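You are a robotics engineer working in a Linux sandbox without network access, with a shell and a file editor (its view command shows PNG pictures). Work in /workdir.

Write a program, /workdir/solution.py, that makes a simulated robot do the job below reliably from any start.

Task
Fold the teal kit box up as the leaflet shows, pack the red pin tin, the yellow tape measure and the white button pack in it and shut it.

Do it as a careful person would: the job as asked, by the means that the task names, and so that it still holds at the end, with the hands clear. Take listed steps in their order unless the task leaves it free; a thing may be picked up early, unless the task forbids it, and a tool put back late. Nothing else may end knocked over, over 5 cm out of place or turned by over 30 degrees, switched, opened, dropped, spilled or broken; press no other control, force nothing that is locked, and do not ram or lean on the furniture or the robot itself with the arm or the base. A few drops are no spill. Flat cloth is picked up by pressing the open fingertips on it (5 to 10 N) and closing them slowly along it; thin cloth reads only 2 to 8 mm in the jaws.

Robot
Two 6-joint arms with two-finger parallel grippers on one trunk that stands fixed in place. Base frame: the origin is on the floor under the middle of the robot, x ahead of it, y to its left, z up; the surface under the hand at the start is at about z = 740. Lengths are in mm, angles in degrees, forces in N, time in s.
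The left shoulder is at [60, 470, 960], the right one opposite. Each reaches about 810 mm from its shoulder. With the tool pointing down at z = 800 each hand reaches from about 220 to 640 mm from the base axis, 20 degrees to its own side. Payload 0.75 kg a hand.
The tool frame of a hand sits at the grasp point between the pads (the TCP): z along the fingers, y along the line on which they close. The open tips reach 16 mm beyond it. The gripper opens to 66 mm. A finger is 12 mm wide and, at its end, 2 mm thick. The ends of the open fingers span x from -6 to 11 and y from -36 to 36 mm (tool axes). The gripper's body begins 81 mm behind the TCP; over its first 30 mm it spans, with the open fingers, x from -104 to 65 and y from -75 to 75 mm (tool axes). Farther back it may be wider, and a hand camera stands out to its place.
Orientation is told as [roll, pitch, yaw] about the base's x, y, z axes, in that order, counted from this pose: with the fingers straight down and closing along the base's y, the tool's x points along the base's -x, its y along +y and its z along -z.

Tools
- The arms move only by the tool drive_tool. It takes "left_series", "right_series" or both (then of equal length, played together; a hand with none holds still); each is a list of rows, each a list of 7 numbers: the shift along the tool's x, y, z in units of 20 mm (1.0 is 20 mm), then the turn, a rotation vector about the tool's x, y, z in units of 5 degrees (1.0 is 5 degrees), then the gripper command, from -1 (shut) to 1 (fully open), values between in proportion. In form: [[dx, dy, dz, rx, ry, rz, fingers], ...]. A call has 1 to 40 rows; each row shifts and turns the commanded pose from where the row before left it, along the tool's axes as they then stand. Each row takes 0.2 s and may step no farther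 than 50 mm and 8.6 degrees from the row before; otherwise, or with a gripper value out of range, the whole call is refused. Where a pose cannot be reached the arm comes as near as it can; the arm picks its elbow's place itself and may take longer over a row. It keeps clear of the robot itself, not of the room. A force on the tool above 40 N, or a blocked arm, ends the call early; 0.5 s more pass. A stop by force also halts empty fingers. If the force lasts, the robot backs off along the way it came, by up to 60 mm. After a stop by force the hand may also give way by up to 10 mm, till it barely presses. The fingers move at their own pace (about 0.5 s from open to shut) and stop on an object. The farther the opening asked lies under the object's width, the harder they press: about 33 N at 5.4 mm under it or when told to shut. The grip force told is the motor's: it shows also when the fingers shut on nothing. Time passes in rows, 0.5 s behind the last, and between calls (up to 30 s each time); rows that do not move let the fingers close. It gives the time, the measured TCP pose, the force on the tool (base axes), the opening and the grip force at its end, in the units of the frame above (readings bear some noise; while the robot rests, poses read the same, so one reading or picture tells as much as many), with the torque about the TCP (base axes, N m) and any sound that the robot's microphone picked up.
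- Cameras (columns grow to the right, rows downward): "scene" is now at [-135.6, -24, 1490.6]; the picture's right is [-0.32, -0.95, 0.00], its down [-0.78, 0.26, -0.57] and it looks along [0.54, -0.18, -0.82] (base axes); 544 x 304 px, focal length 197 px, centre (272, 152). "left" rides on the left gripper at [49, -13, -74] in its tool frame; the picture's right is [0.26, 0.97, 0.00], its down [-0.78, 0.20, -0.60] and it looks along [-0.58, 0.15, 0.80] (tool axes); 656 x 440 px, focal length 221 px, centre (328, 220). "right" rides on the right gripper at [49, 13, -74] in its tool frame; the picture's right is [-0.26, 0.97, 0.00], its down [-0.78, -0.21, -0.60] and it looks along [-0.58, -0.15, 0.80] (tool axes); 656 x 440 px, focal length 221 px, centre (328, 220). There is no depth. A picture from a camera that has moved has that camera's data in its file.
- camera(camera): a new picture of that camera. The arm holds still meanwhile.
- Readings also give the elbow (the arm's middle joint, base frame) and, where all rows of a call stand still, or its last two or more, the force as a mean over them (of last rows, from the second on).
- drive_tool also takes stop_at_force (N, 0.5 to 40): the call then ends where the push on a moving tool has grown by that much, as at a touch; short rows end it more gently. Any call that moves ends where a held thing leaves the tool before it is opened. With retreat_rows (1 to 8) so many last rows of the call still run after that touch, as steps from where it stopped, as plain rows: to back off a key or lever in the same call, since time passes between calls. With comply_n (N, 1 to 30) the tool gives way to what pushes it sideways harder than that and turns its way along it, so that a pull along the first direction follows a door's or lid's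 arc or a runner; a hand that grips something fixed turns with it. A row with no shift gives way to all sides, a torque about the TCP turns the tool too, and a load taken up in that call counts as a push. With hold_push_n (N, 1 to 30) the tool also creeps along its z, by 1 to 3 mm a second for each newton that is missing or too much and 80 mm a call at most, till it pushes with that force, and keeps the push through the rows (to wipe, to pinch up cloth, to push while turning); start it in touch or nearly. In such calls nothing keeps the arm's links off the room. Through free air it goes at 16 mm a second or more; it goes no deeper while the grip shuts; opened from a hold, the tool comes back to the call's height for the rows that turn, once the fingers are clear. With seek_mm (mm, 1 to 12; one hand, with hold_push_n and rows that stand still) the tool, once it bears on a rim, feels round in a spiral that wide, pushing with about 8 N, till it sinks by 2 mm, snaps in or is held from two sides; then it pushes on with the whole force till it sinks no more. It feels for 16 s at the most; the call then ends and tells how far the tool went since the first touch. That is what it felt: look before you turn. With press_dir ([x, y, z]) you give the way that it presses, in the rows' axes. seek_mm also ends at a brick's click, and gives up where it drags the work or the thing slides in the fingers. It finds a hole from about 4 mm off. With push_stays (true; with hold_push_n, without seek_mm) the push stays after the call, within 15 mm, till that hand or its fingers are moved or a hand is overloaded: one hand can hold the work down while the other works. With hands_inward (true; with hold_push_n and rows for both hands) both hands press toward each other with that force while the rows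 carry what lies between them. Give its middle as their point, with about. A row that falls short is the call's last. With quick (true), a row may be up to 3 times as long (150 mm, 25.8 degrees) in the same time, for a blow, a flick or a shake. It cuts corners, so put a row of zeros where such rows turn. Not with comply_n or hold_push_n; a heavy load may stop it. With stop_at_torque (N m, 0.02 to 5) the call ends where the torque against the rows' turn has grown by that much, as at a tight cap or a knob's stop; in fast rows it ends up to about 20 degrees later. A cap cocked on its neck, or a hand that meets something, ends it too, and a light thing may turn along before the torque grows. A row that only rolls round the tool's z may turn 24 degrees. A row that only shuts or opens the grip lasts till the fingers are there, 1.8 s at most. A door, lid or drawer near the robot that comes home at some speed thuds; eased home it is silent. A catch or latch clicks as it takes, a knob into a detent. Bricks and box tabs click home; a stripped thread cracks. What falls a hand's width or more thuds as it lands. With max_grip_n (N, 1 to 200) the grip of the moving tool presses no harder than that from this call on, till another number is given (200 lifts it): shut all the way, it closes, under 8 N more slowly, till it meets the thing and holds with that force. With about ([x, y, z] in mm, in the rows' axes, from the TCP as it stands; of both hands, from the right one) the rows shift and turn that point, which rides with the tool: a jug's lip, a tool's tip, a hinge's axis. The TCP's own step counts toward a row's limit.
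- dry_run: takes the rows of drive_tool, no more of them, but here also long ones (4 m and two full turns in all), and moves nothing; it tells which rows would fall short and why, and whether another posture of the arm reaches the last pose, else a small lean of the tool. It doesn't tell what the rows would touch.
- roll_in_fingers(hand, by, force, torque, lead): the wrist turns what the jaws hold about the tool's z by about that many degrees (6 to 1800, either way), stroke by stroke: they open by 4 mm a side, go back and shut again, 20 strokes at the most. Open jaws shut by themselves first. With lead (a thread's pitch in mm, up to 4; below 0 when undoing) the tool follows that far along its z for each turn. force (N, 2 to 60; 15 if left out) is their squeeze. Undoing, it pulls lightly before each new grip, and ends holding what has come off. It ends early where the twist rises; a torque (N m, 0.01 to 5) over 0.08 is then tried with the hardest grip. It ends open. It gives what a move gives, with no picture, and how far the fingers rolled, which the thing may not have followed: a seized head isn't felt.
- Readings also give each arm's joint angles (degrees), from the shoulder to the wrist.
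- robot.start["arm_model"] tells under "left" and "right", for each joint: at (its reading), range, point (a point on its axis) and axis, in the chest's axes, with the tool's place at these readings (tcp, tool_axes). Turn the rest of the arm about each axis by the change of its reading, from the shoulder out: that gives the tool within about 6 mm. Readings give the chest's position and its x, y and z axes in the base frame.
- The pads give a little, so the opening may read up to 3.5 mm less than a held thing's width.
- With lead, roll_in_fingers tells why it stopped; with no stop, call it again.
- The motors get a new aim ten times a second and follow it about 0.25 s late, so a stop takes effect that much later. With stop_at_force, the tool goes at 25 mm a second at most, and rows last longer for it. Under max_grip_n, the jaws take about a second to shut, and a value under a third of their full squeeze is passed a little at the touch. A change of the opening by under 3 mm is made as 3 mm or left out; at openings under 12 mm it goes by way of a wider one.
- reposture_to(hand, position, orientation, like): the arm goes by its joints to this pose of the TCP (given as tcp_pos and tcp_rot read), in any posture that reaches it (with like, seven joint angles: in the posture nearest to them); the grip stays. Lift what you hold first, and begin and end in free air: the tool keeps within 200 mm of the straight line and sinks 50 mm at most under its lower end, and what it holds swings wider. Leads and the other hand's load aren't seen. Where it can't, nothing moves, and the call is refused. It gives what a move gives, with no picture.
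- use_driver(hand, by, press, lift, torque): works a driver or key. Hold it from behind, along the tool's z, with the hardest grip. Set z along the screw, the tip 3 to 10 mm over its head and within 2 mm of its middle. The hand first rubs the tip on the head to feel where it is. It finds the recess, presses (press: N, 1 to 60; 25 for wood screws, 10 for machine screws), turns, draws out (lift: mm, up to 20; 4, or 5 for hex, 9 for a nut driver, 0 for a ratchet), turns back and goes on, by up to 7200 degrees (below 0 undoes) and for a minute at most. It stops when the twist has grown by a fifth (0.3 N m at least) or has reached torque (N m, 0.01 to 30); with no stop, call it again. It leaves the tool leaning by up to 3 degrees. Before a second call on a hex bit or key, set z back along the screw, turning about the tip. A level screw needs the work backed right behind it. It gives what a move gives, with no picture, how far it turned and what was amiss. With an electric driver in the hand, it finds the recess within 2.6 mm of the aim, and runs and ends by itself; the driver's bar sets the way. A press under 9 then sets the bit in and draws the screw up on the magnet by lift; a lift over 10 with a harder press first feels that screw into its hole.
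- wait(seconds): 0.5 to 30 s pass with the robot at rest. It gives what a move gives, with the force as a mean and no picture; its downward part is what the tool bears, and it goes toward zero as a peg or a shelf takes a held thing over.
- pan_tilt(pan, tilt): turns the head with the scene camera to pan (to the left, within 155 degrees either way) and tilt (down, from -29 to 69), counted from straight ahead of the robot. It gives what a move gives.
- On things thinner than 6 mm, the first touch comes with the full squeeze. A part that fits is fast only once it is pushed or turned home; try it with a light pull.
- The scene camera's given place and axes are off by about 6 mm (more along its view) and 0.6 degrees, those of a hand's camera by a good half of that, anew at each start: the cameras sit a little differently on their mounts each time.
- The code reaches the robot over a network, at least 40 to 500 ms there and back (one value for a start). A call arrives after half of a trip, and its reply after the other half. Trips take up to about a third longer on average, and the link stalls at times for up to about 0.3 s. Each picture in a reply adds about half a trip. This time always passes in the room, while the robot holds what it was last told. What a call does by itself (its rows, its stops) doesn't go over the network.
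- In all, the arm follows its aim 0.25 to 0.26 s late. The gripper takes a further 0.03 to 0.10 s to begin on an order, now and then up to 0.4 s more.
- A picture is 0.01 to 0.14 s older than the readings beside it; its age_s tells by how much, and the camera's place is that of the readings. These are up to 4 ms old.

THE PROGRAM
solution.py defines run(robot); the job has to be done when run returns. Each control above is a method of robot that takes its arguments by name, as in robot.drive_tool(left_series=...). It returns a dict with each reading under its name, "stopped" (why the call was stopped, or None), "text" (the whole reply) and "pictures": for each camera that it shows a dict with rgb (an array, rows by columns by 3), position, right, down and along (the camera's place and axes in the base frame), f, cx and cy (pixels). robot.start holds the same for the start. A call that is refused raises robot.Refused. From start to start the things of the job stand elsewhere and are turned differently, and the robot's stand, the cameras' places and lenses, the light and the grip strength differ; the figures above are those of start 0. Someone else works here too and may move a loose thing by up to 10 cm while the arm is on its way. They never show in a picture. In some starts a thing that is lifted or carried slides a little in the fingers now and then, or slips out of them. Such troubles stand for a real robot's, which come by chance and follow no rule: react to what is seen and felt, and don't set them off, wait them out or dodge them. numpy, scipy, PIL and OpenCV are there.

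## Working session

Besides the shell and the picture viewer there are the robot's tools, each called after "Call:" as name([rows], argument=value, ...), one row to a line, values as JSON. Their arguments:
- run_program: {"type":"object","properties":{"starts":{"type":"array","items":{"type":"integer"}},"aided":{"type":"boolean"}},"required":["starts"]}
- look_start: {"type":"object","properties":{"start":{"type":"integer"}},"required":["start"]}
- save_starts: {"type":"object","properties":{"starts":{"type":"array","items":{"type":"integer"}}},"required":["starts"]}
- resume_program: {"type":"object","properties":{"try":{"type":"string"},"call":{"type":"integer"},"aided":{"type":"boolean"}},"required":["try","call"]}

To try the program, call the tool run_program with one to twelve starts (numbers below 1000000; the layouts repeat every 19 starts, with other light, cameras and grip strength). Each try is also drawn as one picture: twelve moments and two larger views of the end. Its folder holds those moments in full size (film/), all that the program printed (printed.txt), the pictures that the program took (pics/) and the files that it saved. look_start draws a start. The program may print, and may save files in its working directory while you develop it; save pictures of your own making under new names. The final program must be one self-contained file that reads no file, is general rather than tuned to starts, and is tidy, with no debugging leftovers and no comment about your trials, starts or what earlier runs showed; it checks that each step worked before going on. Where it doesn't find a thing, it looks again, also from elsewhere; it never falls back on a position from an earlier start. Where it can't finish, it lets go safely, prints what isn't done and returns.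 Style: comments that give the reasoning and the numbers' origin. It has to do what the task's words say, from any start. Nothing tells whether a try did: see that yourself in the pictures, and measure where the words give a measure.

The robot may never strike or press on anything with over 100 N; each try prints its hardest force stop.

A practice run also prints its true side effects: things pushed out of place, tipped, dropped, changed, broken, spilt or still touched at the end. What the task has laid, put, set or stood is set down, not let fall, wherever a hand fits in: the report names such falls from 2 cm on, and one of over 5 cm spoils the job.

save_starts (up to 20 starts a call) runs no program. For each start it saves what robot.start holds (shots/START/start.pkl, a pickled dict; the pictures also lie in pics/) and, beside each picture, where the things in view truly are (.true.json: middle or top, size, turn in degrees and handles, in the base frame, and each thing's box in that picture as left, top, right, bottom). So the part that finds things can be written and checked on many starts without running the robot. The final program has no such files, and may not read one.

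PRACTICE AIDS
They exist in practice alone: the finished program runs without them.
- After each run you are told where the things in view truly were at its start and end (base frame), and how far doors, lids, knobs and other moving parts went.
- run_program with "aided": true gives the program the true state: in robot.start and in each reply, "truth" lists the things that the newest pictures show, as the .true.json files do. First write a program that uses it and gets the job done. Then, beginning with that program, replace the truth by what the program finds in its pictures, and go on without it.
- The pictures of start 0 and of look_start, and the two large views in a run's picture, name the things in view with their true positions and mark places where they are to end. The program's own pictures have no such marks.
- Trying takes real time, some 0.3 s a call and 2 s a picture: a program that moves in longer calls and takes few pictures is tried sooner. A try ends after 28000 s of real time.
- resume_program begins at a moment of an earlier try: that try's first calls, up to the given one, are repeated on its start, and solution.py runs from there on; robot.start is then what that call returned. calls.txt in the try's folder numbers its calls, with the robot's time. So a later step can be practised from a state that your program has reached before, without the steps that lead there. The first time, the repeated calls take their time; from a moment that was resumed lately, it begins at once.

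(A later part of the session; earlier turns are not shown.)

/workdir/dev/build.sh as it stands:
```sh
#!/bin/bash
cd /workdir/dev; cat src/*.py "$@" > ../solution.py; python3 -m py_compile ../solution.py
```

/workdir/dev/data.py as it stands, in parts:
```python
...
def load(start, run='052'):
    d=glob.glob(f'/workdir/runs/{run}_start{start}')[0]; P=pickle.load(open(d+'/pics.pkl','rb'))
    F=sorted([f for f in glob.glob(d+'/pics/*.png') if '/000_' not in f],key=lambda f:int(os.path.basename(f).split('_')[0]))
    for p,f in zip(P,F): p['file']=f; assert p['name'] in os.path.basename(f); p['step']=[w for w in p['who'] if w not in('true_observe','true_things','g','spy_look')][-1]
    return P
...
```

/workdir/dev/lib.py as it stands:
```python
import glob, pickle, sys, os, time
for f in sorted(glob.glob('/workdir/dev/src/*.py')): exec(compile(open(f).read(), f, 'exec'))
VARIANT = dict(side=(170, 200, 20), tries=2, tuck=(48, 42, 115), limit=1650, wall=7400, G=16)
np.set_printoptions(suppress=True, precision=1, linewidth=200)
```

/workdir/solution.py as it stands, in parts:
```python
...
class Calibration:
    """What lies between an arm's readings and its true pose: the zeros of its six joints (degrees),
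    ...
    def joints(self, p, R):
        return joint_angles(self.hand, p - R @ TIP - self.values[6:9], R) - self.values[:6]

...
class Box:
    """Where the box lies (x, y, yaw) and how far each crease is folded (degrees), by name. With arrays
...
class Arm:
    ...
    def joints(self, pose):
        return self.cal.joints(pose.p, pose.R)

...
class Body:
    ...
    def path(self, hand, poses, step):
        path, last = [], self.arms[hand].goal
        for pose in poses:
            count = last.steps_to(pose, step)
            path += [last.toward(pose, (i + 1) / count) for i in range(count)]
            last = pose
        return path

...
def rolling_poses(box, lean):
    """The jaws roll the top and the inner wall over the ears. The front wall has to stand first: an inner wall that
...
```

```bash
cd /workdir/runs; ls 059_start43 | head -30; grep -n "" 059_start43/calls.txt | sed -n '375,400p' | cut -c1-260; cd ../dev; ./sec 059_start43 '^ 37[0-9] ' 45 200
```

```text
calls.txt
ck_fold_ears.pkl
ck_fold_sides.pkl
ck_survey.pkl
film
film.png
log.txt
pics
pics.pkl
printed.txt
solution.py
375:375 785.7 s drive_tool
376:376 788.7 s drive_tool
377:377 790.1 s drive_tool
378:378 791.3 s drive_tool
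379:379 792.9 s drive_tool
380:380 796.6 s drive_tool
381:381 798.7 s drive_tool
382:382 800.6 s drive_tool
383:383 804.1 s drive_tool
384:384 805.8 s drive_tool
385:385 808.5 s drive_tool
386:386 810.8 s drive_tool
387:387 812.9 s drive_tool
388:388 814.2 s drive_tool
389:389 814.4 s camera
390:390 814.7 s camera
391:391 815.0 s camera
392:392 819.0 s drive_tool
393:393 820.5 s drive_tool
394:394 821.9 s drive_tool
395:395 823.6 s drive_tool
396:396 824.7 s drive_tool
397:397 826.8 s drive_tool
398:398 829.1 s drive_tool
399:399 830.5 s drive_tool
400:400 830.6 s camera
 370 roll_front r [3 -51 71] e[3.2 10.4 19.1] F[-2 -10 15] o45 g0 | fr=69.1 to=95.5 Ff=95.9
 371 roll_front r [3 -49 66] e[3.4 8.7 18.3] F[-1 -10 16] o46 g0 | Nf=89.9 fr=66.7 to=96.8 Ff=93.4 F=84
 372 roll_front r [8 -55 57] e[7.5 1.2 13.5] F[-4 -15 21] o47 g2 | y=127 N=87.9 Nf=86 fr=54.6 to=106.8 Ff=86 F=87.9
 373 roll_front r [7 -55 69] e[7.5 5.1 16.2] F[4 1 5] o49 g0 | Nf=95 fr=60.9 Ff=95.1
 374 roll_front r [7 -53 61] e[7.3 3 14.5] F[-1 -12 17] o50 g0 | Nf=90 fr=56.6 Ff=90.3
 375 roll_front r [7 -70 28] e[6.8 -15 -13] F[1 -16 6] o46 g4 | x=387 y=131 N=91.5 in=2.4 Nf=87.8 fr=15.5 to=128 Ff=87.9 F=89.4
 376 roll_front r [2 -62 28] e[2.1 -4.7 -7.5] F[-2 -18 6] o43 g4 | y=132 yaw=0 Nf=99.1 fr=18.8 to=133.3 Ff=96.8 F=82.9
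 377 roll_front r [1 -61 26] e[1.1 -1.1 -0] F[10 8 2] o38 g4 | y=133 N=90 in=3.9 Nf=105.8 fr=16.5 to=138.5 Ff=99.1
 378 roll_front r [-1 -59 21] e[-1.3 3.2 3.2] F[9 6 2] o31 g2 | N=88.1 in=5 Nf=107.6 fr=10.4 to=149.6 Ff=102.7 F=81.5
 379 roll_front r [-5 -59 12] e[-5.1 4.6 -0.6] F[9 12 1] o28 g1 | in=7.9 Nf=101.3 fr=-0 to=157.9 Ff=99.2
 380 pinch_front r [-7 -55 24] e[-2.1 12.7 14.6] F[7 13 4] o9 g32 | N=86.2 in=4.1 Nf=92.8 to=152.1 Ff=92.6
 381 pinch_front r [-7 -52 18] e[-0.2 2.9 -6.1] F[7 6 5] o8 g10 | in=6.8 Nf=99.1 to=158.1 Ff=98.5
 382 pinch_front r [-9 -61 18] e[-1.8 0.8 -6.2] F[6 13 0] o20 g0 | in=5.5 Nf=94.5 to=152.2 Ff=93.7
 383 pinch_front r [-12 -54 85] e[-2.9 6.1 2.1] F[3 8 -3] o51 g0 | in=1.5 Nf=92 fr=18.1 to=93 Ff=88.5
 ! 384 ['right hand out of reach, approached as far as the arm can: row 5 (row 5: joint 4 at its end (1 is at the shoulder); short by 15.0 mm and 5.0 degrees)']
 384 roll_front r [-10 -103 104] e[0 0 0] F[5 9 -2] o59 g0 | 
>back_off
 385 withdraw l [-2 62 17] e[-1.2 -1.9 -0.1] F[4 -2 -5] o10 g0 | z=742
 386 withdraw l [-1 64 96] e[0.3 -0.2 0.7] F[-2 0 -5] o10 g0 | 
 387 withdraw r [-22 -97 130] e[-8.5 10.1 11.8] F[5 8 -1] o66 g0 | 
 388 withdraw r [-20 -99 150] e[-6.3 8.1 11.2] F[0 1 -4] o66 g0 | 
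 -> 391 lr 0.70/489 [2.2 -3.9 -2.7] [0.8 2.5 -0.5] x=387 y=133 N=85.6 in=1.5 Nf=92 fr=18.1 to=93 Nb=93.1 Ff=88.5 F=80.8 Fb=92.5 Fw=0.7 ERR fr 6/18 in 101/2 ba -6/0 li 6/-0 F 89/81 Ff 65/88 x 390/385 y
 HELP ['inner']
 margin roll_step -25.0
>best_placing
<best_placing [384 100 0] cpu 1.4
>slide [384 100 0]
 ! 392 ['right hand out of reach, approached as far as the arm can: row 6 (row 6: joint 4 at its end (1 is at the shoulder); short by 22.0 mm and 3.0 degrees)']
 392 go r [0 -188 182] e[0 0 0] F[4 7 0] o66 g0 | 
 393 go r [-5 -181 218] e[-5.7 7 11.3] F[0 0 -4] o66 g0 | 
 ! 394 ['right hand out of reach, approached as far as the arm can: row 3 (row 3: joint 4 at its end (1 is at the shoulder); short by 11.0 mm and 2.0 degrees)']
 394 go r [3 -227 234] e[0 0 0] F[5 6 0] o66 g0 | 
 395 go r [26 -219 262] e[-6.9 7.6 8.8] F[-6 -6 -3] o66 g0 | 
 ! 396 ['right hand out of reach, approached as far as the arm can: row 2 (row 2: joint 4 at its end (1 is at the shoulder); short by 12.0 mm and 2.0 degrees)']
 396 go r [28 -237 262] e[0 0 0] F[6 7 1] o66 g0 | 
 ! 397 ['right hand out of reach, approached as far as the arm can: row 7 (row 7: joint 4 at its end (1 is at the shoulder); short by 10.0 mm and 2.0 degrees)']
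 397 go r [38 -264 300] e[0 0 0] F[3 4 -2] o66 g0 | 
>back_off
 398 withdraw l [4 39 106] e[-0.9 -1.4 -0.6] F[5 -2 -4] o20 g0 | 
 399 withdraw l [6 41 128] e[1.1 -0.2 0.9] F[-2 0 -4] o20 g0 | 
 -> 402 lr 0.76/563 [1.4 0.4 -1.3] [0.1 -1.3 -0.4] x=387 y=133 N=85.6 in=1.5 Nf=92 fr=18.1 to=93 Nb=93.1 Ff=88.5 F=80.8 Fb=92.5 Fw=0.7 
 margin roll_step -25.0
>best_placing
<best_placing [360 120 5] cpu 1.2
>slide [360 120 5]
```

```bash
cd /workdir/dev; ./sec 059_start43 '^>roll_front' 24 200; ./ov 059_start43 'fold_ears' 8 250; python3 - <<'E'
import pickle,numpy as np
np.set_printoptions(suppress=True,precision=1,linewidth=200)
P=pickle.load(open('/workdir/runs/059_start43/pics.pkl','rb'))
for p in P:
    if 340<p['n']<440 and p['name']=='scene': print(p['n'],p['arms']['right'][0],p['cal']['right'][:9])
E
```

```text
>roll_front 22
 355 go l [1 57 16] e[0.5 -0.1 0.2] F[-4 1 2] o0 g26 | 
 356 press l [-1 54 6] e[-0.8 -2.6 -0] F[-1 0 21] o0 g26 | z=741
 357 roll_front r [-1 -144 83] e[-1.2 2.8 1.6] F[-1 -1 3] o66 g0 | 
 358 roll_front r [1 -146 82] e[0.7 1 1.4] F[-1 -1 0] o66 g0 | 
 359 roll_front r [3 -109 35] e[3 -5.1 -1.6] F[-7 -11 5] o66 g0 | fr=4.2 to=62.1
 360 roll_front r [4 -108 35] e[4.2 -4.3 -1.8] F[-7 -13 5] o66 g0 | x=387 y=105 to=64
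 361 roll_front r [4 -107 36] e[4.4 -3.2 -0.8] F[-1 -8 1] o66 g0 | to=71.9
 362 roll_front r [4 -107 36] e[4.3 -2.9 -0.6] F[0 -6 -3] o66 g0 | 
 363 roll_front r [5 -107 36] e[4.6 -2.8 -0.6] F[6 -1 -2] o66 g0 | y=106
 364 roll_front r [10 -99 32] e[10.1 -4.3 5.2] F[-6 -16 10] o66 g0 | x=389 y=114 yaw=2 fr=-0 to=76.5
 365 roll_front r [9 -89 46] e[9 -0.7 2.6] F[7 -6 -1] o66 g0 | y=120 yaw=1 fr=13.4 to=85.4
 366 roll_front r [7 -79 62] e[7.2 2.3 6] F[7 -2 -1] o66 g0 | x=388 y=124 fr=31.9 to=93.8
 367 roll_front r [7 -71 70] e[6.7 1.5 6.2] F[0 -12 12] o66 g0 | y=125 fr=43.2 to=107.1
 368 roll_front r [6 -56 80] e[6.1 5.5 12.2] F[0 -11 11] o65 g0 | y=126 in=-1.2 Nf=98.7 fr=63.2 to=102.2 Ff=103.2
 369 roll_front r [4 -60 73] e[3.5 6.9 17.9] F[5 -2 8] o46 g0 | Nf=92 to=94.5 Ff=88.5
 370 roll_front r [3 -51 71] e[3.2 10.4 19.1] F[-2 -10 15] o45 g0 | fr=69.1 to=95.5 Ff=95.9
 371 roll_front r [3 -49 66] e[3.4 8.7 18.3] F[-1 -10 16] o46 g0 | Nf=89.9 fr=66.7 to=96.8 Ff=93.4 F=84
 372 roll_front r [8 -55 57] e[7.5 1.2 13.5] F[-4 -15 21] o47 g2 | y=127 N=87.9 Nf=86 fr=54.6 to=106.8 Ff=86 F=87.9
 373 roll_front r [7 -55 69] e[7.5 5.1 16.2] F[4 1 5] o49 g0 | Nf=95 fr=60.9 Ff=95.1
 374 roll_front r [7 -53 61] e[7.3 3 14.5] F[-1 -12 17] o50 g0 | Nf=90 fr=56.6 Ff=90.3
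 375 roll_front r [7 -70 28] e[6.8 -15 -13] F[1 -16 6] o46 g4 | x=387 y=131 N=91.5 in=2.4 Nf=87.8 fr=15.5 to=128 Ff=87.9 F=89.4
 376 roll_front r [2 -62 28] e[2.1 -4.7 -7.5] F[-2 -18 6] o43 g4 | y=132 yaw=0 Nf=99.1 fr=18.8 to=133.3 Ff=96.8 F=82.9
 377 roll_front r [1 -61 26] e[1.1 -1.1 -0] F[10 8 2] o38 g4 | y=133 N=90 in=3.9 Nf=105.8 fr=16.5 to=138.5 Ff=99.1
CHECKPOINT fold_ears call 317 t 671 x=380 y=102 yaw=-1 N=84 Nf=92 Nb=93 Ff=88 F=75 Fb=92 Fw=0
(crease_step 8 8)  -> 322 lr 0.77/476 x=380 y=102 yaw=-1 N=84 Nf=92 Nb=93 Ff=88 F=75 Fb=92 Fw=0 ERR Nb 99/94 
(crease_step 8 8) >crease_front  -> 350 lr 0.68/399 x=386 y=104 N=84 in=1 Nf=91 fr=8 to=57 Nb=93 Ff=88 F=82 Fb=92 Fw=0 ERR to 44/57 Nb 99/94 
(roll_step 3 3)  -> 354 lr 0.77/624 x=386 y=104 N=84 in=1 Nf=91 fr=8 to=57 Nb=93 Ff=88 F=82 Fb=92 Fw=0 ERR fr 14/8 in -3/1 
(roll_step 0 0) >roll_front 22  ! 384 ['right hand out of reach, approached as far as the arm can: row 5 (row 5: joint 4 at its end (1 is at the shoulder); short by 15 mm and 5 degrees)']
>back_off  -> 391 lr 0.70/489 x=387 y=133 N=85 in=1 Nf=92 fr=18 to=93 Nb=93 Ff=88 F=80 Fb=92 Fw=0 ERR fr 6/18 in 101/2 ba -6/0 li 6/-0 F 89/81 Ff 65/88 x 390/385 y 137/132 yaw 1/-0 BAD
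 HELP ['inner']
(roll_step -25) <best_placing [384 100 0] >slide [384 100 0]  ! 392 ['right hand out of reach, approached as far as the arm can: row 6 (row 6: joint 4 at its end (1 is at the shoulder); short by 22 mm and 3 degrees)']
350 [40.9 23.3 99.9 38.6 40.4 18.4] [ 0.7  0.3 -0.4 -1.1 -0.1 -1.9  0.9 -2.7  2.1]
354 [40.9 23.2 99.8 38.8 40.3 18.3] [ 0.7  0.3 -0.4 -1.1 -0.1 -1.9  0.9 -2.7  2.1]
391 [58.2 32.7 74.4 -4.7 54.4 63. ] [ 0.7  0.3 -0.4 -1.1 -0.1 -1.9  0.9 -2.7  2.1]
402 [44.5 10.6 80.1 -4.6 67.3 31.2] [ 0.7  0.3 -0.4 -1.1 -0.1 -1.9  0.9 -2.7  2.1]
414 [50.  24.1 53.8 -4.7 71.7 20.9] [ 0.7  0.3 -0.4 -1.1 -0.1 -1.9  0.9 -2.7  2.1]
426 [58.1 38.7 30.8 -4.4 73.3 12.6] [ 0.7  0.3 -0.4 -1.1 -0.1 -1.9  0.9 -2.7  2.1]
438 [62.2 39.4 30.6 -4.4 67.2  7.7] [ 0.7  0.3 -0.4 -1.1 -0.1 -1.9  0.9 -2.7  2.1]
```

```bash
cd /workdir/dev; cat /tmp/dbg.py; ./build.sh; cp ../solution.py /tmp/cur.py; cat > /tmp/d1.py <<'E'
import sys,pickle,types
sys.path.insert(0,'/tmp')
from cur import *
np.set_printoptions(suppress=True,precision=1,linewidth=200)
st=pickle.load(open('/workdir/shots/0/start.pkl','rb'))
for j in st['arm_model']['right']['joints'] if 'joints' in st['arm_model']['right'] else [st['arm_model']['right']]: print(j)
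print({k:v for k,v in st.items() if 'joint' in k})
box=Box(dict(x=386,y=104,yaw=0,front=10,top=55,near=84,far=82))
c=Calibration('right')
for lean in (0,22):
    print(lean)
    for p in rolling_poses(box,lean): print(c.joints(p.p,p.R), p.opening)
E
python3 /tmp/d1.py
```

```text
import sys; sys.argv=['x']
exec(open('/workdir/dev/stub.py').read())
_mod()
for n in (10,13):
    st, leaflet, board = pickle.load(open(f'/tmp/off/end{n}.pkl','rb'))
    job = Job(Body(Kin(n))); job.box, job.leaflet, job.board = Box(st), leaflet, board
    for a in job.arms.values(): a.lag[:] = 0
    for e in ([vec(378,340,-15), vec(384,340,-10), vec(384,320,-5), vec(360,320,-20)] if n==10 else [vec(330,120,0)]):
        ends = np.array([job.box.placing, e]); print(e, job.slide_path(e)[0], [job.best_handle(h, ends)[0] for h in HANDS])
    ends = np.array([job.box.placing, vec(378,340,-15) if n==10 else vec(330,120,0)])
    for way in handles('right')(job.box.placed(0*Z)):
        p = way.settings.placed(ends)
        print(way.settings.p.round(), round(np.degrees(np.arcsin(-way.settings.R[2,2]))), round(way.gap), job.own_margin('right', p)[0].round(), job.margin('right', p).round())
{'at': [39.59, 3.27, 0.01, 92.55, -0.03, 85.14, 39.36], 'range': [[-175.0, 175.0], [-104.0, 70.0], [0.0, 0.0], [2.0, 178.0], [-175.0, 175.0], [-105.0, 126.0], [-175.0, 175.0]], 'point': [[60.0, -470.0, -48.1], [60.0, -470.0, 0.0], [60.0, -470.0, 0.0], [119.0, -421.2, 296.1], [272.4, -294.4, 275.8], [349.0, -231.0, 265.7], [347.7, -232.2, 160.9]], 'axis': [[0.0, 0.0, 1.0], [-0.6372, 0.7707, 0.0], [0.0, 0.0, 0.0], [-0.6372, 0.7707, 0.0], [0.7667, 0.6339, -0.1015], [-0.6373, 0.7706, -0.0005], [-0.0127, -0.0112, -0.9999]], 'slides': [False, False, False, False, False, False, False], 'tcp': [346.6, -233.3, 66.0], 'tool_axes':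 [[-0.9999, -0.0031, 0.0119], [-0.0033, 0.9999, -0.0111], [-0.0119, -0.0112, -0.9999]]}
{'left_joint angles': [53.5, 24.2, 0.0, 66.6, 0.1, 90.5, 53.2], 'right_joint angles': [39.6, 3.3, 0.0, 92.6, 0.0, 85.1, 39.4]}
0
[ 39.8  32.6 100.8  67.9  35.2 -14.4] 66.0
[ 44.7  44.5  90.5  71.7  31.3 -14.8] 66.0
[ 45.1  43.2  89.9  70.7  31.9 -12.8] 66.0
[ 44.9  42.5  90.5  78.1  33.3 -19.1] 66.0
[ 44.8  42.9  90.6  85.7  34.9 -25.8] 66.0
[ 45.1  44.1  89.8  91.9  36.3 -30.8] 66.0
[ 45.5  44.4  88.7  83.8  33.9 -23.6] 44.75929711711014
[48.8 44.9 79.7 48.2 33.8 12.9] 46.279072263356866
[51.8 48.8 67.2 22.8 45.  38.3] 46.36515404689171
[54.4 55.3 52.2 10.3 60.3 50.2] 45.70348684230568
[48.9 45.  79.3 47.8 34.  13.4] 50.45218666080051
[52.8 50.7 62.4 17.7 49.9 43.3] 48.50443832192251
[56.  63.2 35.9  4.4 74.6 55.1] 45.477768233483964
[58.3 76.  11.2 -2.6 97.  58.1] 42.13627908318155
[58.2 76.8 11.2 -2.6 96.2 58. ] 36.11388763356386
[58.1 77.6 11.2 -2.7 95.4 57.9] 31.019694679874185
[58.  78.  11.2 -2.7 95.  57.9] 29.014997155318483
22
[ 39.8  32.6 100.8  67.9  35.2 -14.4] 66.0
[ 44.7  44.5  90.5  71.7  31.3 -14.8] 66.0
[ 45.1  43.2  89.9  70.7  31.9 -12.8] 66.0
[ 44.9  42.5  90.5  78.1  33.3 -19.1] 66.0
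[ 44.8  42.9  90.6  85.7  34.9 -25.8] 66.0
[ 45.1  44.1  89.8  91.9  36.3 -30.8] 66.0
[ 54.4  40.  101.  155.9  17.5 -88. ] 44.75929711711014
[57.1 39.9 92.7  1.6  3.5 63.4] 46.279072263356866
[ 59.7  42.8  82.  -17.3  22.9  79. ] 46.36515404689171
[ 61.8  47.6  70.3 -19.4  40.   77.3] 45.70348684230568
[57.2 39.9 92.3  0.6  3.8 64.5] 50.45218666080051
[ 60.5  44.2  78.1 -18.1  28.9  78.6] 48.50443832192251
[ 63.1  52.4  60.1 -20.6  52.4  75.1] 45.477768233483964
[ 65.   64.1  37.6 -22.8  74.3  69.5] 42.13627908318155
[ 64.9  63.9  39.9 -23.1  72.3  70.3] 36.11388763356386
[ 64.8  63.8  41.6 -23.3  70.8  70.9] 31.019694679874185
[ 64.7  64.   42.2 -23.4  70.   71.1] 29.014997155318483
```

```bash
cd /workdir/runs; for d in 059_start*; do echo "== $d"; awk '/^Traceback/{exit} {print}' $d/log.txt | grep -A1 "^   ! " | grep -v '^--' | sed -E 's/.*out of reach, approached as far as the arm can: row [0-9]+ \(row [0-9]+:/OOR/; s/ +/ /g' | awk '/^ [0-9]+ /{printf " <- %s %s %s\n",$1,$2,$3; next} {printf "%s", substr($0,1,110)}' | grep -v -i "click" | head -12; done
```

```text
== 059_start38
 ! 250 ['stopped in row 15 (left hand): the held thing left the tool; the commanded pose is now the measured o <- 251 stroke l
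OOR joint 4 at its end (1 is at the shoulder); short by 8.0 mm and 2.0 degrees)'] <- 504 roll_front r
OOR joint 4 at its end (1 is at the shoulder); short by 9.0 mm and 2.0 degrees)'] <- 572 roll_front r
OOR joint 4 at its end (1 is at the shoulder); short by 4.0 mm and 2.0 degrees)'] <- 616 roll_front r
OOR the arm can't take that pose from this posture; short by 3.0 mm and 1.0 degrees)"] <- 663 roll_front r
 ! 736 ['stopped in row 1 (right hand): the held thing left the tool; the commanded pose is now the measured o <- 736 roll_front r
OOR joint 4 at its end (1 is at the shoulder); short by 7.0 mm and 3.0 degrees)'] <- 741 roll_front r
OOR joint 4 at its end (1 is at the shoulder); short by 17.0 mm and 3.0 degrees)'] <- 749 go r
OOR joint 4 at its end (1 is at the shoulder); short by 11.0 mm and 3.0 degrees)'] <- 751 go r
OOR joint 4 at its end (1 is at the shoulder); short by 13.0 mm and 3.0 degrees)'] <- 753 go r
OOR joint 4 at its end (1 is at the shoulder); short by 29.0 mm and 5.0 degrees)'] <- 760 go r
OOR joint 4 at its end (1 is at the shoulder); short by 21.0 mm and 5.0 degrees)'] <- 762 go r
== 059_start41
 ! 76 ['stopped in row 10 (left hand): the force on the tool passed its limit at 40 N (the readings are from a <- 76 stroke l
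OOR the arm would meet the robot's body; short by 4.0 mm and 0.0 degrees)"] <- 135 set_astride l
OOR the arm would meet the robot's body; short by 5.0 mm and 1.0 degrees)"] <- 190 set_astride l
OOR the arm would meet the robot's body; short by 5.0 mm and 1.0 degrees)"] <- 200 set_astride l
OOR the arm would meet the robot's body; short by 6.0 mm and 1.0 degrees)"] <- 211 set_astride l
OOR the arm would meet the robot's body; short by 5.0 mm and 1.0 degrees)"] <- 221 set_astride l
OOR the arm would meet the robot's body; short by 5.0 mm and 1.0 degrees)"] <- 232 set_astride l
OOR the arm would meet the robot's body; short by 5.0 mm and 1.0 degrees)"] <- 241 set_astride l
OOR the arm would meet the robot's body; short by 4.0 mm and 1.0 degrees)"] <- 250 set_astride l
== 059_start43
 ! 101 ['stopped in row 10 (left hand): the held thing left the tool; the commanded pose is now the measured o <- 102 stroke l
OOR joint 4 at its end (1 is at the shoulder); short by 15.0 mm and 5.0 degrees)'] <- 384 roll_front r
OOR joint 4 at its end (1 is at the shoulder); short by 22.0 mm and 3.0 degrees)'] <- 392 go r
OOR joint 4 at its end (1 is at the shoulder); short by 11.0 mm and 2.0 degrees)'] <- 394 go r
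OOR joint 4 at its end (1 is at the shoulder); short by 12.0 mm and 2.0 degrees)'] <- 396 go r
OOR joint 4 at its end (1 is at the shoulder); short by 10.0 mm and 2.0 degrees)'] <- 397 go r
OOR joint 4 at its end (1 is at the shoulder); short by 9.0 mm and 3.0 degrees)'] <- 404 go r
OOR joint 4 at its end (1 is at the shoulder); short by 20.0 mm and 4.0 degrees)'] <- 406 go r
OOR joint 4 at its end (1 is at the shoulder); short by 34.0 mm and 6.0 degrees)'] <- 408 go r
OOR joint 4 at its end (1 is at the shoulder); short by 10.0 mm and 2.0 degrees)'] <- 409 go r
OOR joint 4 at its end (1 is at the shoulder); short by 20.0 mm and 4.0 degrees)'] <- 416 go r
OOR joint 4 at its end (1 is at the shoulder); short by 32.0 mm and 5.0 degrees)'] <- 418 go r
== 059_start45
 ! 222 ['stopped in row 5 (left hand): the force on the tool passed its limit at 40 N (the readings are from a <- 222 lift l
== 059_start46
 ! 77 ['stopped in row 11 (left hand): the force on the tool passed its limit at 40 N (the readings are from a <- 77 stroke l
 ! 180 ['stopped in row 4 (left hand): the held thing left the tool; the commanded pose is now the measured on <- 181 stroke l
OOR joint 4 at its end (1 is at the shoulder); short by 5.0 mm and 2.0 degrees)'] <- 361 roll_front r
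OOR joint 4 at its end (1 is at the shoulder); short by 9.0 mm and 3.0 degrees)'] <- 423 roll_front r
 ! 593 ['stopped in row 5 (left hand): the held thing left the tool; the commanded pose is now the measured on <- 594 lean_over l
== 059_start49
OOR joint 4 at its end (1 is at the shoulder); short by 16.0 mm and 6.0 degrees)'] <- 410 roll_front r
OOR joint 4 at its end (1 is at the shoulder); short by 12.0 mm and 5.0 degrees)'] <- 418 go r
OOR joint 4 at its end (1 is at the shoulder); short by 18.0 mm and 5.0 degrees)'] <- 420 go r
OOR joint 4 at its end (1 is at the shoulder); short by 13.0 mm and 7.0 degrees)'] <- 422 go r
OOR joint 4 at its end (1 is at the shoulder); short by 9.0 mm and 2.0 degrees)'] <- 423 go r
OOR joint 4 at its end (1 is at the shoulder); short by 14.0 mm and 7.0 degrees)'] <- 430 go r
OOR joint 4 at its end (1 is at the shoulder); short by 19.0 mm and 7.0 degrees)'] <- 432 go r
OOR joint 4 at its end (1 is at the shoulder); short by 34.0 mm and 8.0 degrees)'] <- 434 go r
OOR joint 4 at its end (1 is at the shoulder); short by 10.0 mm and 2.0 degrees)'] <- 435 go r
OOR joint 4 at its end (1 is at the shoulder); short by 9.0 mm and 5.0 degrees)'] <- 441 go r
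OOR joint 4 at its end (1 is at the shoulder); short by 24.0 mm and 8.0 degrees)'] <- 443 go r
OOR joint 4 at its end (1 is at the shoulder); short by 29.0 mm and 7.0 degrees)'] <- 445 go r
== 059_start51
OOR the arm can't take that pose from this posture; short by 6.0 mm and 1.0 degrees)"] <- 368 roll_front r
 ! 423 ['stopped in row 2 (right hand): the force on the tool passed its limit at 45 N (the readings are from  <- 423 roll_front r
 ! 527 ['stopped in row 5 (left hand): the held thing left the tool; the commanded pose is now the measured on <- 528 lean_over l
== 059_start53
== 059_start56
OOR the arm would meet the robot's body; short by 5.0 mm and 1.0 degrees)"] <- 195 set_astride l
OOR the arm would meet the robot's body; short by 3.0 mm and 0.0 degrees)"] <- 241 lift l
OOR the arm would meet the robot's body; short by 5.0 mm and 1.0 degrees)"] <- 242 set_astride l
OOR the arm would meet the robot's body; short by 4.0 mm and 0.0 degrees)"] <- 290 set_astride l
OOR the arm would meet the robot's body; short by 5.0 mm and 1.0 degrees)"] <- 298 set_astride l
OOR the arm would meet the robot's body; short by 6.0 mm and 1.0 degrees)"] <- 305 set_astride l
OOR the arm would meet the robot's body; short by 5.0 mm and 1.0 degrees)"] <- 314 set_astride l
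OOR the arm would meet the robot's body; short by 4.0 mm and 0.0 degrees)"] <- 320 lift l
OOR the arm would meet the robot's body; short by 6.0 mm and 1.0 degrees)"] <- 321 set_astride l
OOR the arm would meet the robot's body; short by 5.0 mm and 1.0 degrees)"] <- 328 set_astride l
OOR the arm would meet the robot's body; short by 5.0 mm and 1.0 degrees)"] <- 335 set_astride l
OOR the arm would meet the robot's body; short by 5.0 mm and 1.0 degrees)"] <- 344 set_astride l
== 059_start58
 ! 96 ['stopped in row 10 (left hand): the force on the tool passed its limit at 40 N (the readings are from a <- 96 stroke l
== 059_start66
 ! 172 ['stopped in row 5 (left hand): the force on the tool passed its limit at 40 N (the readings are from a <- 172 stroke l
 ! 419 ['stopped in row 2 (right hand): the held thing left the tool; the commanded pose is now the measured o <- 420 roll_front r
 ! 421 ['stopped in row 3 (right hand): the held thing left the tool; the commanded pose is now the measured o <- 422 roll_front r
== 059_start67
```

```bash
cd /workdir/dev; ./ov 059_start41 'SURVEY' 30 230 | sed -E "s/\[\"left hand out of reach.*short by/OOR/"; ./sec 059_start41 '^ 18[0-9] ' 24 170
```

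```text
SURVEY [342 57 18] [346 57 18.2] leaflet [525 118 740.] board [487 -207 740.] [('box leaflet', [618.0, 110.0, 873.0]), ('notions board', [482.0, -206.0, 744.0])]
CHECKPOINT survey call 25 t 53 x=342 y=57 yaw=18
(strokes_on 12 12)  -> 29 l 0.86/344 x=342 y=57 yaw=18 
(strokes_on 12 12) >lift far left 0  -> 40 l 0.86/343 x=340 y=57 yaw=18 F=1 
(strokes_on 12 12) >lift far left 0  -> 54 l 0.83/332 x=333 y=54 yaw=20 F=20 ERR Nb -9/0 Nw 7/0 
(strokes_on 12 12) >lift far left 0  -> 65 l 0.78/323 x=315 y=48 yaw=21 F=33 ERR Nb -9/0 Nw 7/0 
(strokes_on 6 6)  -> 68 l 0.73/282 x=315 y=48 yaw=21 F=33 ERR Fb -6/0 Nb -9/0 Nw 7/0 
(strokes_on 4 4) >stroke far left 55 170 200  ! 76 ['stopped in row 10 (left hand): the force on the tool passed its limit at 40 N (the readings are from after the stop); the commanded pose is now the measured one']
 -> 81 l 0.74/301 x=314 y=50 yaw=18 Fb=-1 F=73 Ff=-1 ERR ba 6/-0 li -7/-0 Nb -9/0 Nw 7/0 
(strokes_on 11 11) >stroke far left 55 170 200  -> 96 l 0.67/276 x=303 y=47 yaw=16 Fb=-3 F=81 Ff=-3 ERR ba 6/0 li -7/-0 Fw -5/0 Nb -9/0 Nw 7/0 
(strokes_on -25) <best_placing [384 60 15] >slide [384 60 15]  -> 99 l 0.73/251 x=303 y=47 yaw=16 Fb=-3 F=81 Ff=-3 ERR to 10/0 Fw -6/0 Nb -9/0 Nw 13/0 
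 -> 105 l 0.98/369 x=380 y=60 yaw=16 Fb=-3 F=81 Ff=-3 ERR to 12/0 Nb -5/0 
(strokes_on 3 3)  -> 108 l 0.94/430 x=380 y=60 yaw=16 Fb=-3 F=81 Ff=-3 
(strokes_on 4 4) >lift near left 0  -> 119 l 0.95/433 x=380 y=60 yaw=16 Fb=-3 F=81 N=0 Ff=-3 
(strokes_on 3 3) >lift near left 0  -> 129 l 0.95/427 x=378 y=58 yaw=16 Fb=-3 F=81 N=1 Ff=-3 ERR in -1/-0 Nw 5/0 
(strokes_on 1 1) >lift near left 0  ! 135 OOR 4 mm and 0 degrees)"]
 -> 139 l 0.92/410 x=378 y=58 yaw=16 Fb=-3 F=81 N=1 Ff=-3 ERR Nw 6/0 
(strokes_on 4 4) >lift near left 0  -> 153 l 0.93/429 x=380 y=58 yaw=16 Fb=-3 F=81 Ff=-3 ERR Nb -7/0 Nw 5/0 
(strokes_on 6 6) >lift near left 0  -> 163 l 0.95/432 x=380 y=58 yaw=16 Fb=-3 F=81 Ff=-3 ERR Nb -5/0 
(strokes_on 6 6) >lift near left 0  -> 175 l 0.93/437 x=379 y=58 yaw=16 Fb=-3 F=81 Ff=-3 ERR Nb -5/0 Nw 6/0 
(strokes_on 6 6) >lift near left 0  -> 186 l 0.94/433 x=377 y=57 yaw=16 Fb=-3 F=81 N=1 Ff=-3 
(strokes_on 6 6) >lift near left 0  ! 190 OOR 5 mm and 1 degrees)"]
 -> 194 l 0.95/439 x=377 y=57 yaw=16 Fb=-3 F=81 N=1 Ff=-3 ERR in 1/-0 
(strokes_on 6 6) >lift near left 0  ! 200 OOR 5 mm and 1 degrees)"]
 -> 204 l 0.95/442 x=377 y=57 yaw=16 Fb=-3 F=81 N=1 Ff=-3 ERR in -3/-0 
(strokes_on 6 6) >lift near left 0  ! 211 OOR 6 mm and 1 degrees)"]
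 -> 215 l 0.95/416 x=377 y=57 yaw=16 Fb=-3 F=81 N=1 Ff=-3 
(strokes_on 6 6) >lift near left 0  ! 221 OOR 5 mm and 1 degrees)"]
 -> 225 l 0.95/436 x=377 y=57 yaw=16 Fb=-3 F=81 N=1 Ff=-3 
(strokes_on 6 6) >lift near left 0  ! 232 OOR 5 mm and 1 degrees)"]
 180 set_astride l [-110 -1 2] e[0.4 -1.1 0.5] F[4 -7 25] o65 g0 | 
 181 set_astride l [-110 -1 2] e[0.5 -1.2 0.9] F[3 -8 30] o65 g0 | 
 182 catch_rim l [-117 -2 2] e[-8.2 -1.7 0.4] F[-6 1 24] o50 g1 | x=377 y=57 z=741 N=2
 183 lift l [-117 -3 20] e[-0 -1.5 1.9] F[0 -3 -3] o66 g0 | z=742
 184 lift l [-111 0 81] e[-0.1 -0.4 0.1] F[0 0 -3] o66 g0 | 
 -> 186 l 0.94/433 [-0.3 0.2 -1.2] x=377 y=57 yaw=16 Fb=-3.2 F=81.2 N=1.7 Ff=-3.1 
 margin strokes_on 6.6
 margin strokes_on 6.6
>lift near left 0
 187 lift l [-109 -1 13] e[1.4 -0.5 0.7] F[1 0 1] o66 g0 | 
 188 lift l [-111 0 2] e[-0.6 0.2 0.6] F[1 0 5] o66 g0 | 
 189 set_astride l [-112 1 1] e[-1 0.6 -0] F[-1 0 19] o66 g0 | 
 ! 190 ["left hand out of reach, approached as far as the arm can: row 2 (row 2: the arm would meet the robot's body; short by 5.0 mm and 1.0 degrees)"]
 190 set_astride l [-112 1 1] e[0 0 0] F[1 6 24] o66 g0 | 
 191 lift l [-110 -3 24] e[1.6 -3.6 6.5] F[1 -4 -3] o66 g0 | 
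 192 lift l [-109 -4 86] e[2 -4 4.7] F[0 -1 -3] o66 g0 | 
 -> 194 l 0.95/439 [-0.4 0.1 -1.4] x=377 y=57 yaw=16 Fb=-3.2 F=81.2 N=1.7 Ff=-3.1 ERR in 1/-0 
 margin strokes_on 6.6
 margin strokes_on 6.6
>lift near left 0
 195 lift l [-109 2 11] e[1.2 1.8 -1.3] F[0 3 2] o66 g0 | 
 196 lift l [-112 1 11] e[-1.5 0.7 -1.4] F[-1 5 0] o66 g0 | 
 197 lift l [-112 -1 13] e[-1.2 -1.1 0] F[-1 6 2] o66 g0 | 
 198 lift l [-111 -3 3] e[-0.2 -3 2.1] F[-1 7 2] o66 g0 | 
```

```bash
cd /workdir/dev; ./ov 059_start56 'SURVEY' 44 200 | sed -E "s/\[\"left hand out of reach.*short by/OOR/" | tail -34; cat deck4.py | head -60
```

```text
(strokes_on 12 12)  -> 75 l 0.81/286 x=313 y=140 yaw=-2 F=22 ERR in 4/0 Nw 6/0 
(strokes_on 11 11)  -> 78 l 0.74/216 x=313 y=140 yaw=-2 F=22 ERR ba 6/-0 li -7/0 Nb -9/0 Nw 6/0 
(strokes_on 11 11) >lift far left 0  -> 89 l 0.73/205 x=297 y=140 yaw=-1 F=31 ERR in 6/-0 ba 7/0 li -10/-0 Nb -12/0 Nw 8/0 
(strokes_on -0) <best_placing [306 140 0] >slide [306 140 0]  -> 92 l 0.71/263 x=297 y=140 yaw=-1 F=31 ERR li -7/-0 Nb -11/0 Nw 8/0 
 -> 99 l 0.73/269 x=302 y=140 yaw=-1 F=31 ERR li -6/-0 Fw -5/0 Nb -11/0 Nw 9/0 
(strokes_on -0 -0)  -> 102 l 0.78/279 x=302 y=140 yaw=-1 F=31 ERR ba 5/0 li -5/-0 Nb -11/0 Nw 11/0 
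(strokes_on 0 0) >lift far left -55  -> 112 l 0.77/266 x=294 y=139 F=52 ERR Nw 13/0 
(strokes_on -3) <best_placing [330 140 5] >slide [330 140 5]  -> 117 lr 0.71/288 x=294 y=139 F=52 
 -> 129 lr 0.83/444 x=325 y=141 yaw=5 F=52 
(strokes_on 12 12)  -> 133 l 0.84/271 x=325 y=141 yaw=5 F=52 ERR in 5/-0 
(strokes_on 12 12) >stroke far left 0 170 200  -> 143 l 0.82/331 x=324 y=142 yaw=3 F=83 Ff=-33 Fb=-33 ERR in 4/-0 li -5/-0 N 6/0 Nb 5/0 
(strokes_on 12 12) >stroke far left 0 170 200  -> 154 l 0.78/302 x=321 y=140 yaw=3 F=89 Ff=-35 Fb=-35 ERR fr -6/0 in 7/-0 li -6/0 Fb -5/-35 N 16/0 Nb 9/0 BAD
 HELP ['inner', 'far back ear']
(strokes_on -25) <best_placing [336 140 20] >slide [336 140 20]  -> 159 lr 0.77/463 x=321 y=140 yaw=3 F=89 Ff=-35 Fb=-35 
 -> 170 lr 0.84/429 x=337 y=144 yaw=18 F=88 Ff=-35 Fb=-35 
(strokes_on -7) <best_placing [330 140 25] >slide [330 140 25]  -> 175 lr 0.81/453 x=337 y=144 yaw=18 F=88 Ff=-35 Fb=-35 
 -> 184 lr 0.76/396 x=329 y=141 yaw=23 F=88 Ff=-35 Fb=-35 
(strokes_on -4 -4)  -> 188 l 0.83/323 x=329 y=141 yaw=23 F=88 Ff=-35 Fb=-35 
(strokes_on -7 -7) >lift near left -55  ! 195 OOR 5 mm and 1 degrees)"]
 -> 199 l 0.83/313 x=329 y=141 yaw=23 F=88 Ff=-35 Fb=-35 
(strokes_on -8) <best_placing [330 140 25] >slide [330 140 25]  -> 204 lr 0.76/416 x=329 y=141 yaw=23 F=88 Ff=-35 Fb=-35 
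 -> 219 lr 0.75/403 x=327 y=141 yaw=24 F=88 Ff=-35 Fb=-35 
(strokes_on -6) <best_placing [336 140 20] >slide [336 140 20]  -> 224 lr 0.76/371 x=327 y=141 yaw=24 F=88 Ff=-35 Fb=-35 
 -> 234 lr 0.79/395 x=334 y=140 yaw=21 F=88 Ff=-35 Fb=-35 ERR Fb -41/-35 
(strokes_on -5 -5)  -> 238 l 0.85/325 x=334 y=140 yaw=21 F=88 Ff=-35 Fb=-35 
(strokes_on -7 -7) >lift near left -55  ! 241 OOR 3 mm and 0 degrees)"]
 ! 242 OOR 5 mm and 1 degrees)"]
 -> 246 l 0.84/324 x=334 y=140 yaw=21 F=88 Ff=-35 Fb=-35 
(strokes_on -8) <best_placing [330 140 25] >slide [330 140 25]  -> 251 lr 0.78/437 x=334 y=140 yaw=21 F=88 Ff=-35 Fb=-35 
 -> 263 lr 0.76/410 x=329 y=140 yaw=24 F=88 Ff=-35 Fb=-35 
(strokes_on -3 -3)  -> 267 l 0.84/320 x=329 y=140 yaw=24 F=88 Ff=-35 Fb=-35 
(strokes_on -4) <best_placing [330 140 25] >slide [330 140 25]  -> 272 lr 0.75/405 x=329 y=140 yaw=24 F=88 Ff=-35 Fb=-35 
 -> 282 lr 0.75/399 x=327 y=141 yaw=25 F=88 Ff=-35 Fb=-35 
(strokes_on -3 -3)  -> 286 l 0.83/319 x=327 y=141 yaw=25 F=88 Ff=-35 Fb=-35 
exec(open('/workdir/dev/lib.py').read())
P=[s for f in glob.glob('/workdir/runs/055_*/probe.pkl') for s in pickle.load(open(f,'rb'))]
from collections import Counter
C=Counter(); rows=[]
s=np.array([[-2.4,31.3,-10.2,14.1],[-7.8,32.6,-66.1,34.8],[-5.5,48.4,-104.5,32.6],[-73,6.7,-118.9,31.9],[52.3,0,-97.9,12.2]]); s=np.vstack([s,s*[1,-1,1,1]])
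def dist(pts,X0=171.4,Z0=832):
    b=np.stack([pts[...,0]-X0,pts[...,2]-Z0],-1); return length(np.maximum(b,0))+np.minimum(b.max(-1),0)
for h,line,text in P:
    m=re.search(r'\(row (\d+): ([^;]*);\s*short by ([\d.]+) mm',text); C[m.group(2) if m else text[:30]]+=1
    ok = m is None
    if m and ('body' not in m.group(2) or int(m.group(1))<=9): continue
    p,R,o=line[-1 if ok else int(m.group(1))-9]; q=Calibration(h).joints(p,R); j=chain(h,q)[2]; W,E=j[3][0],j[2][0]
    rows.append((ok,(dist(p+s[:,:3]@R.T)-s[:,3]).min(),dist(W+(E-W)*np.linspace(0,1,12)[:,None]).min()-65,*q,*p,*W,*E))
print(C); rows=np.array(rows); b=rows[rows[:,0]==0]; print(b[b[:,1:3].min(1)>8].round().astype(int)[:30]); g=rows[rows[:,0]==1]; print(g[np.argsort(g[:,-3]+g[:,-1]*.5)][:12].round().astype(int))
```

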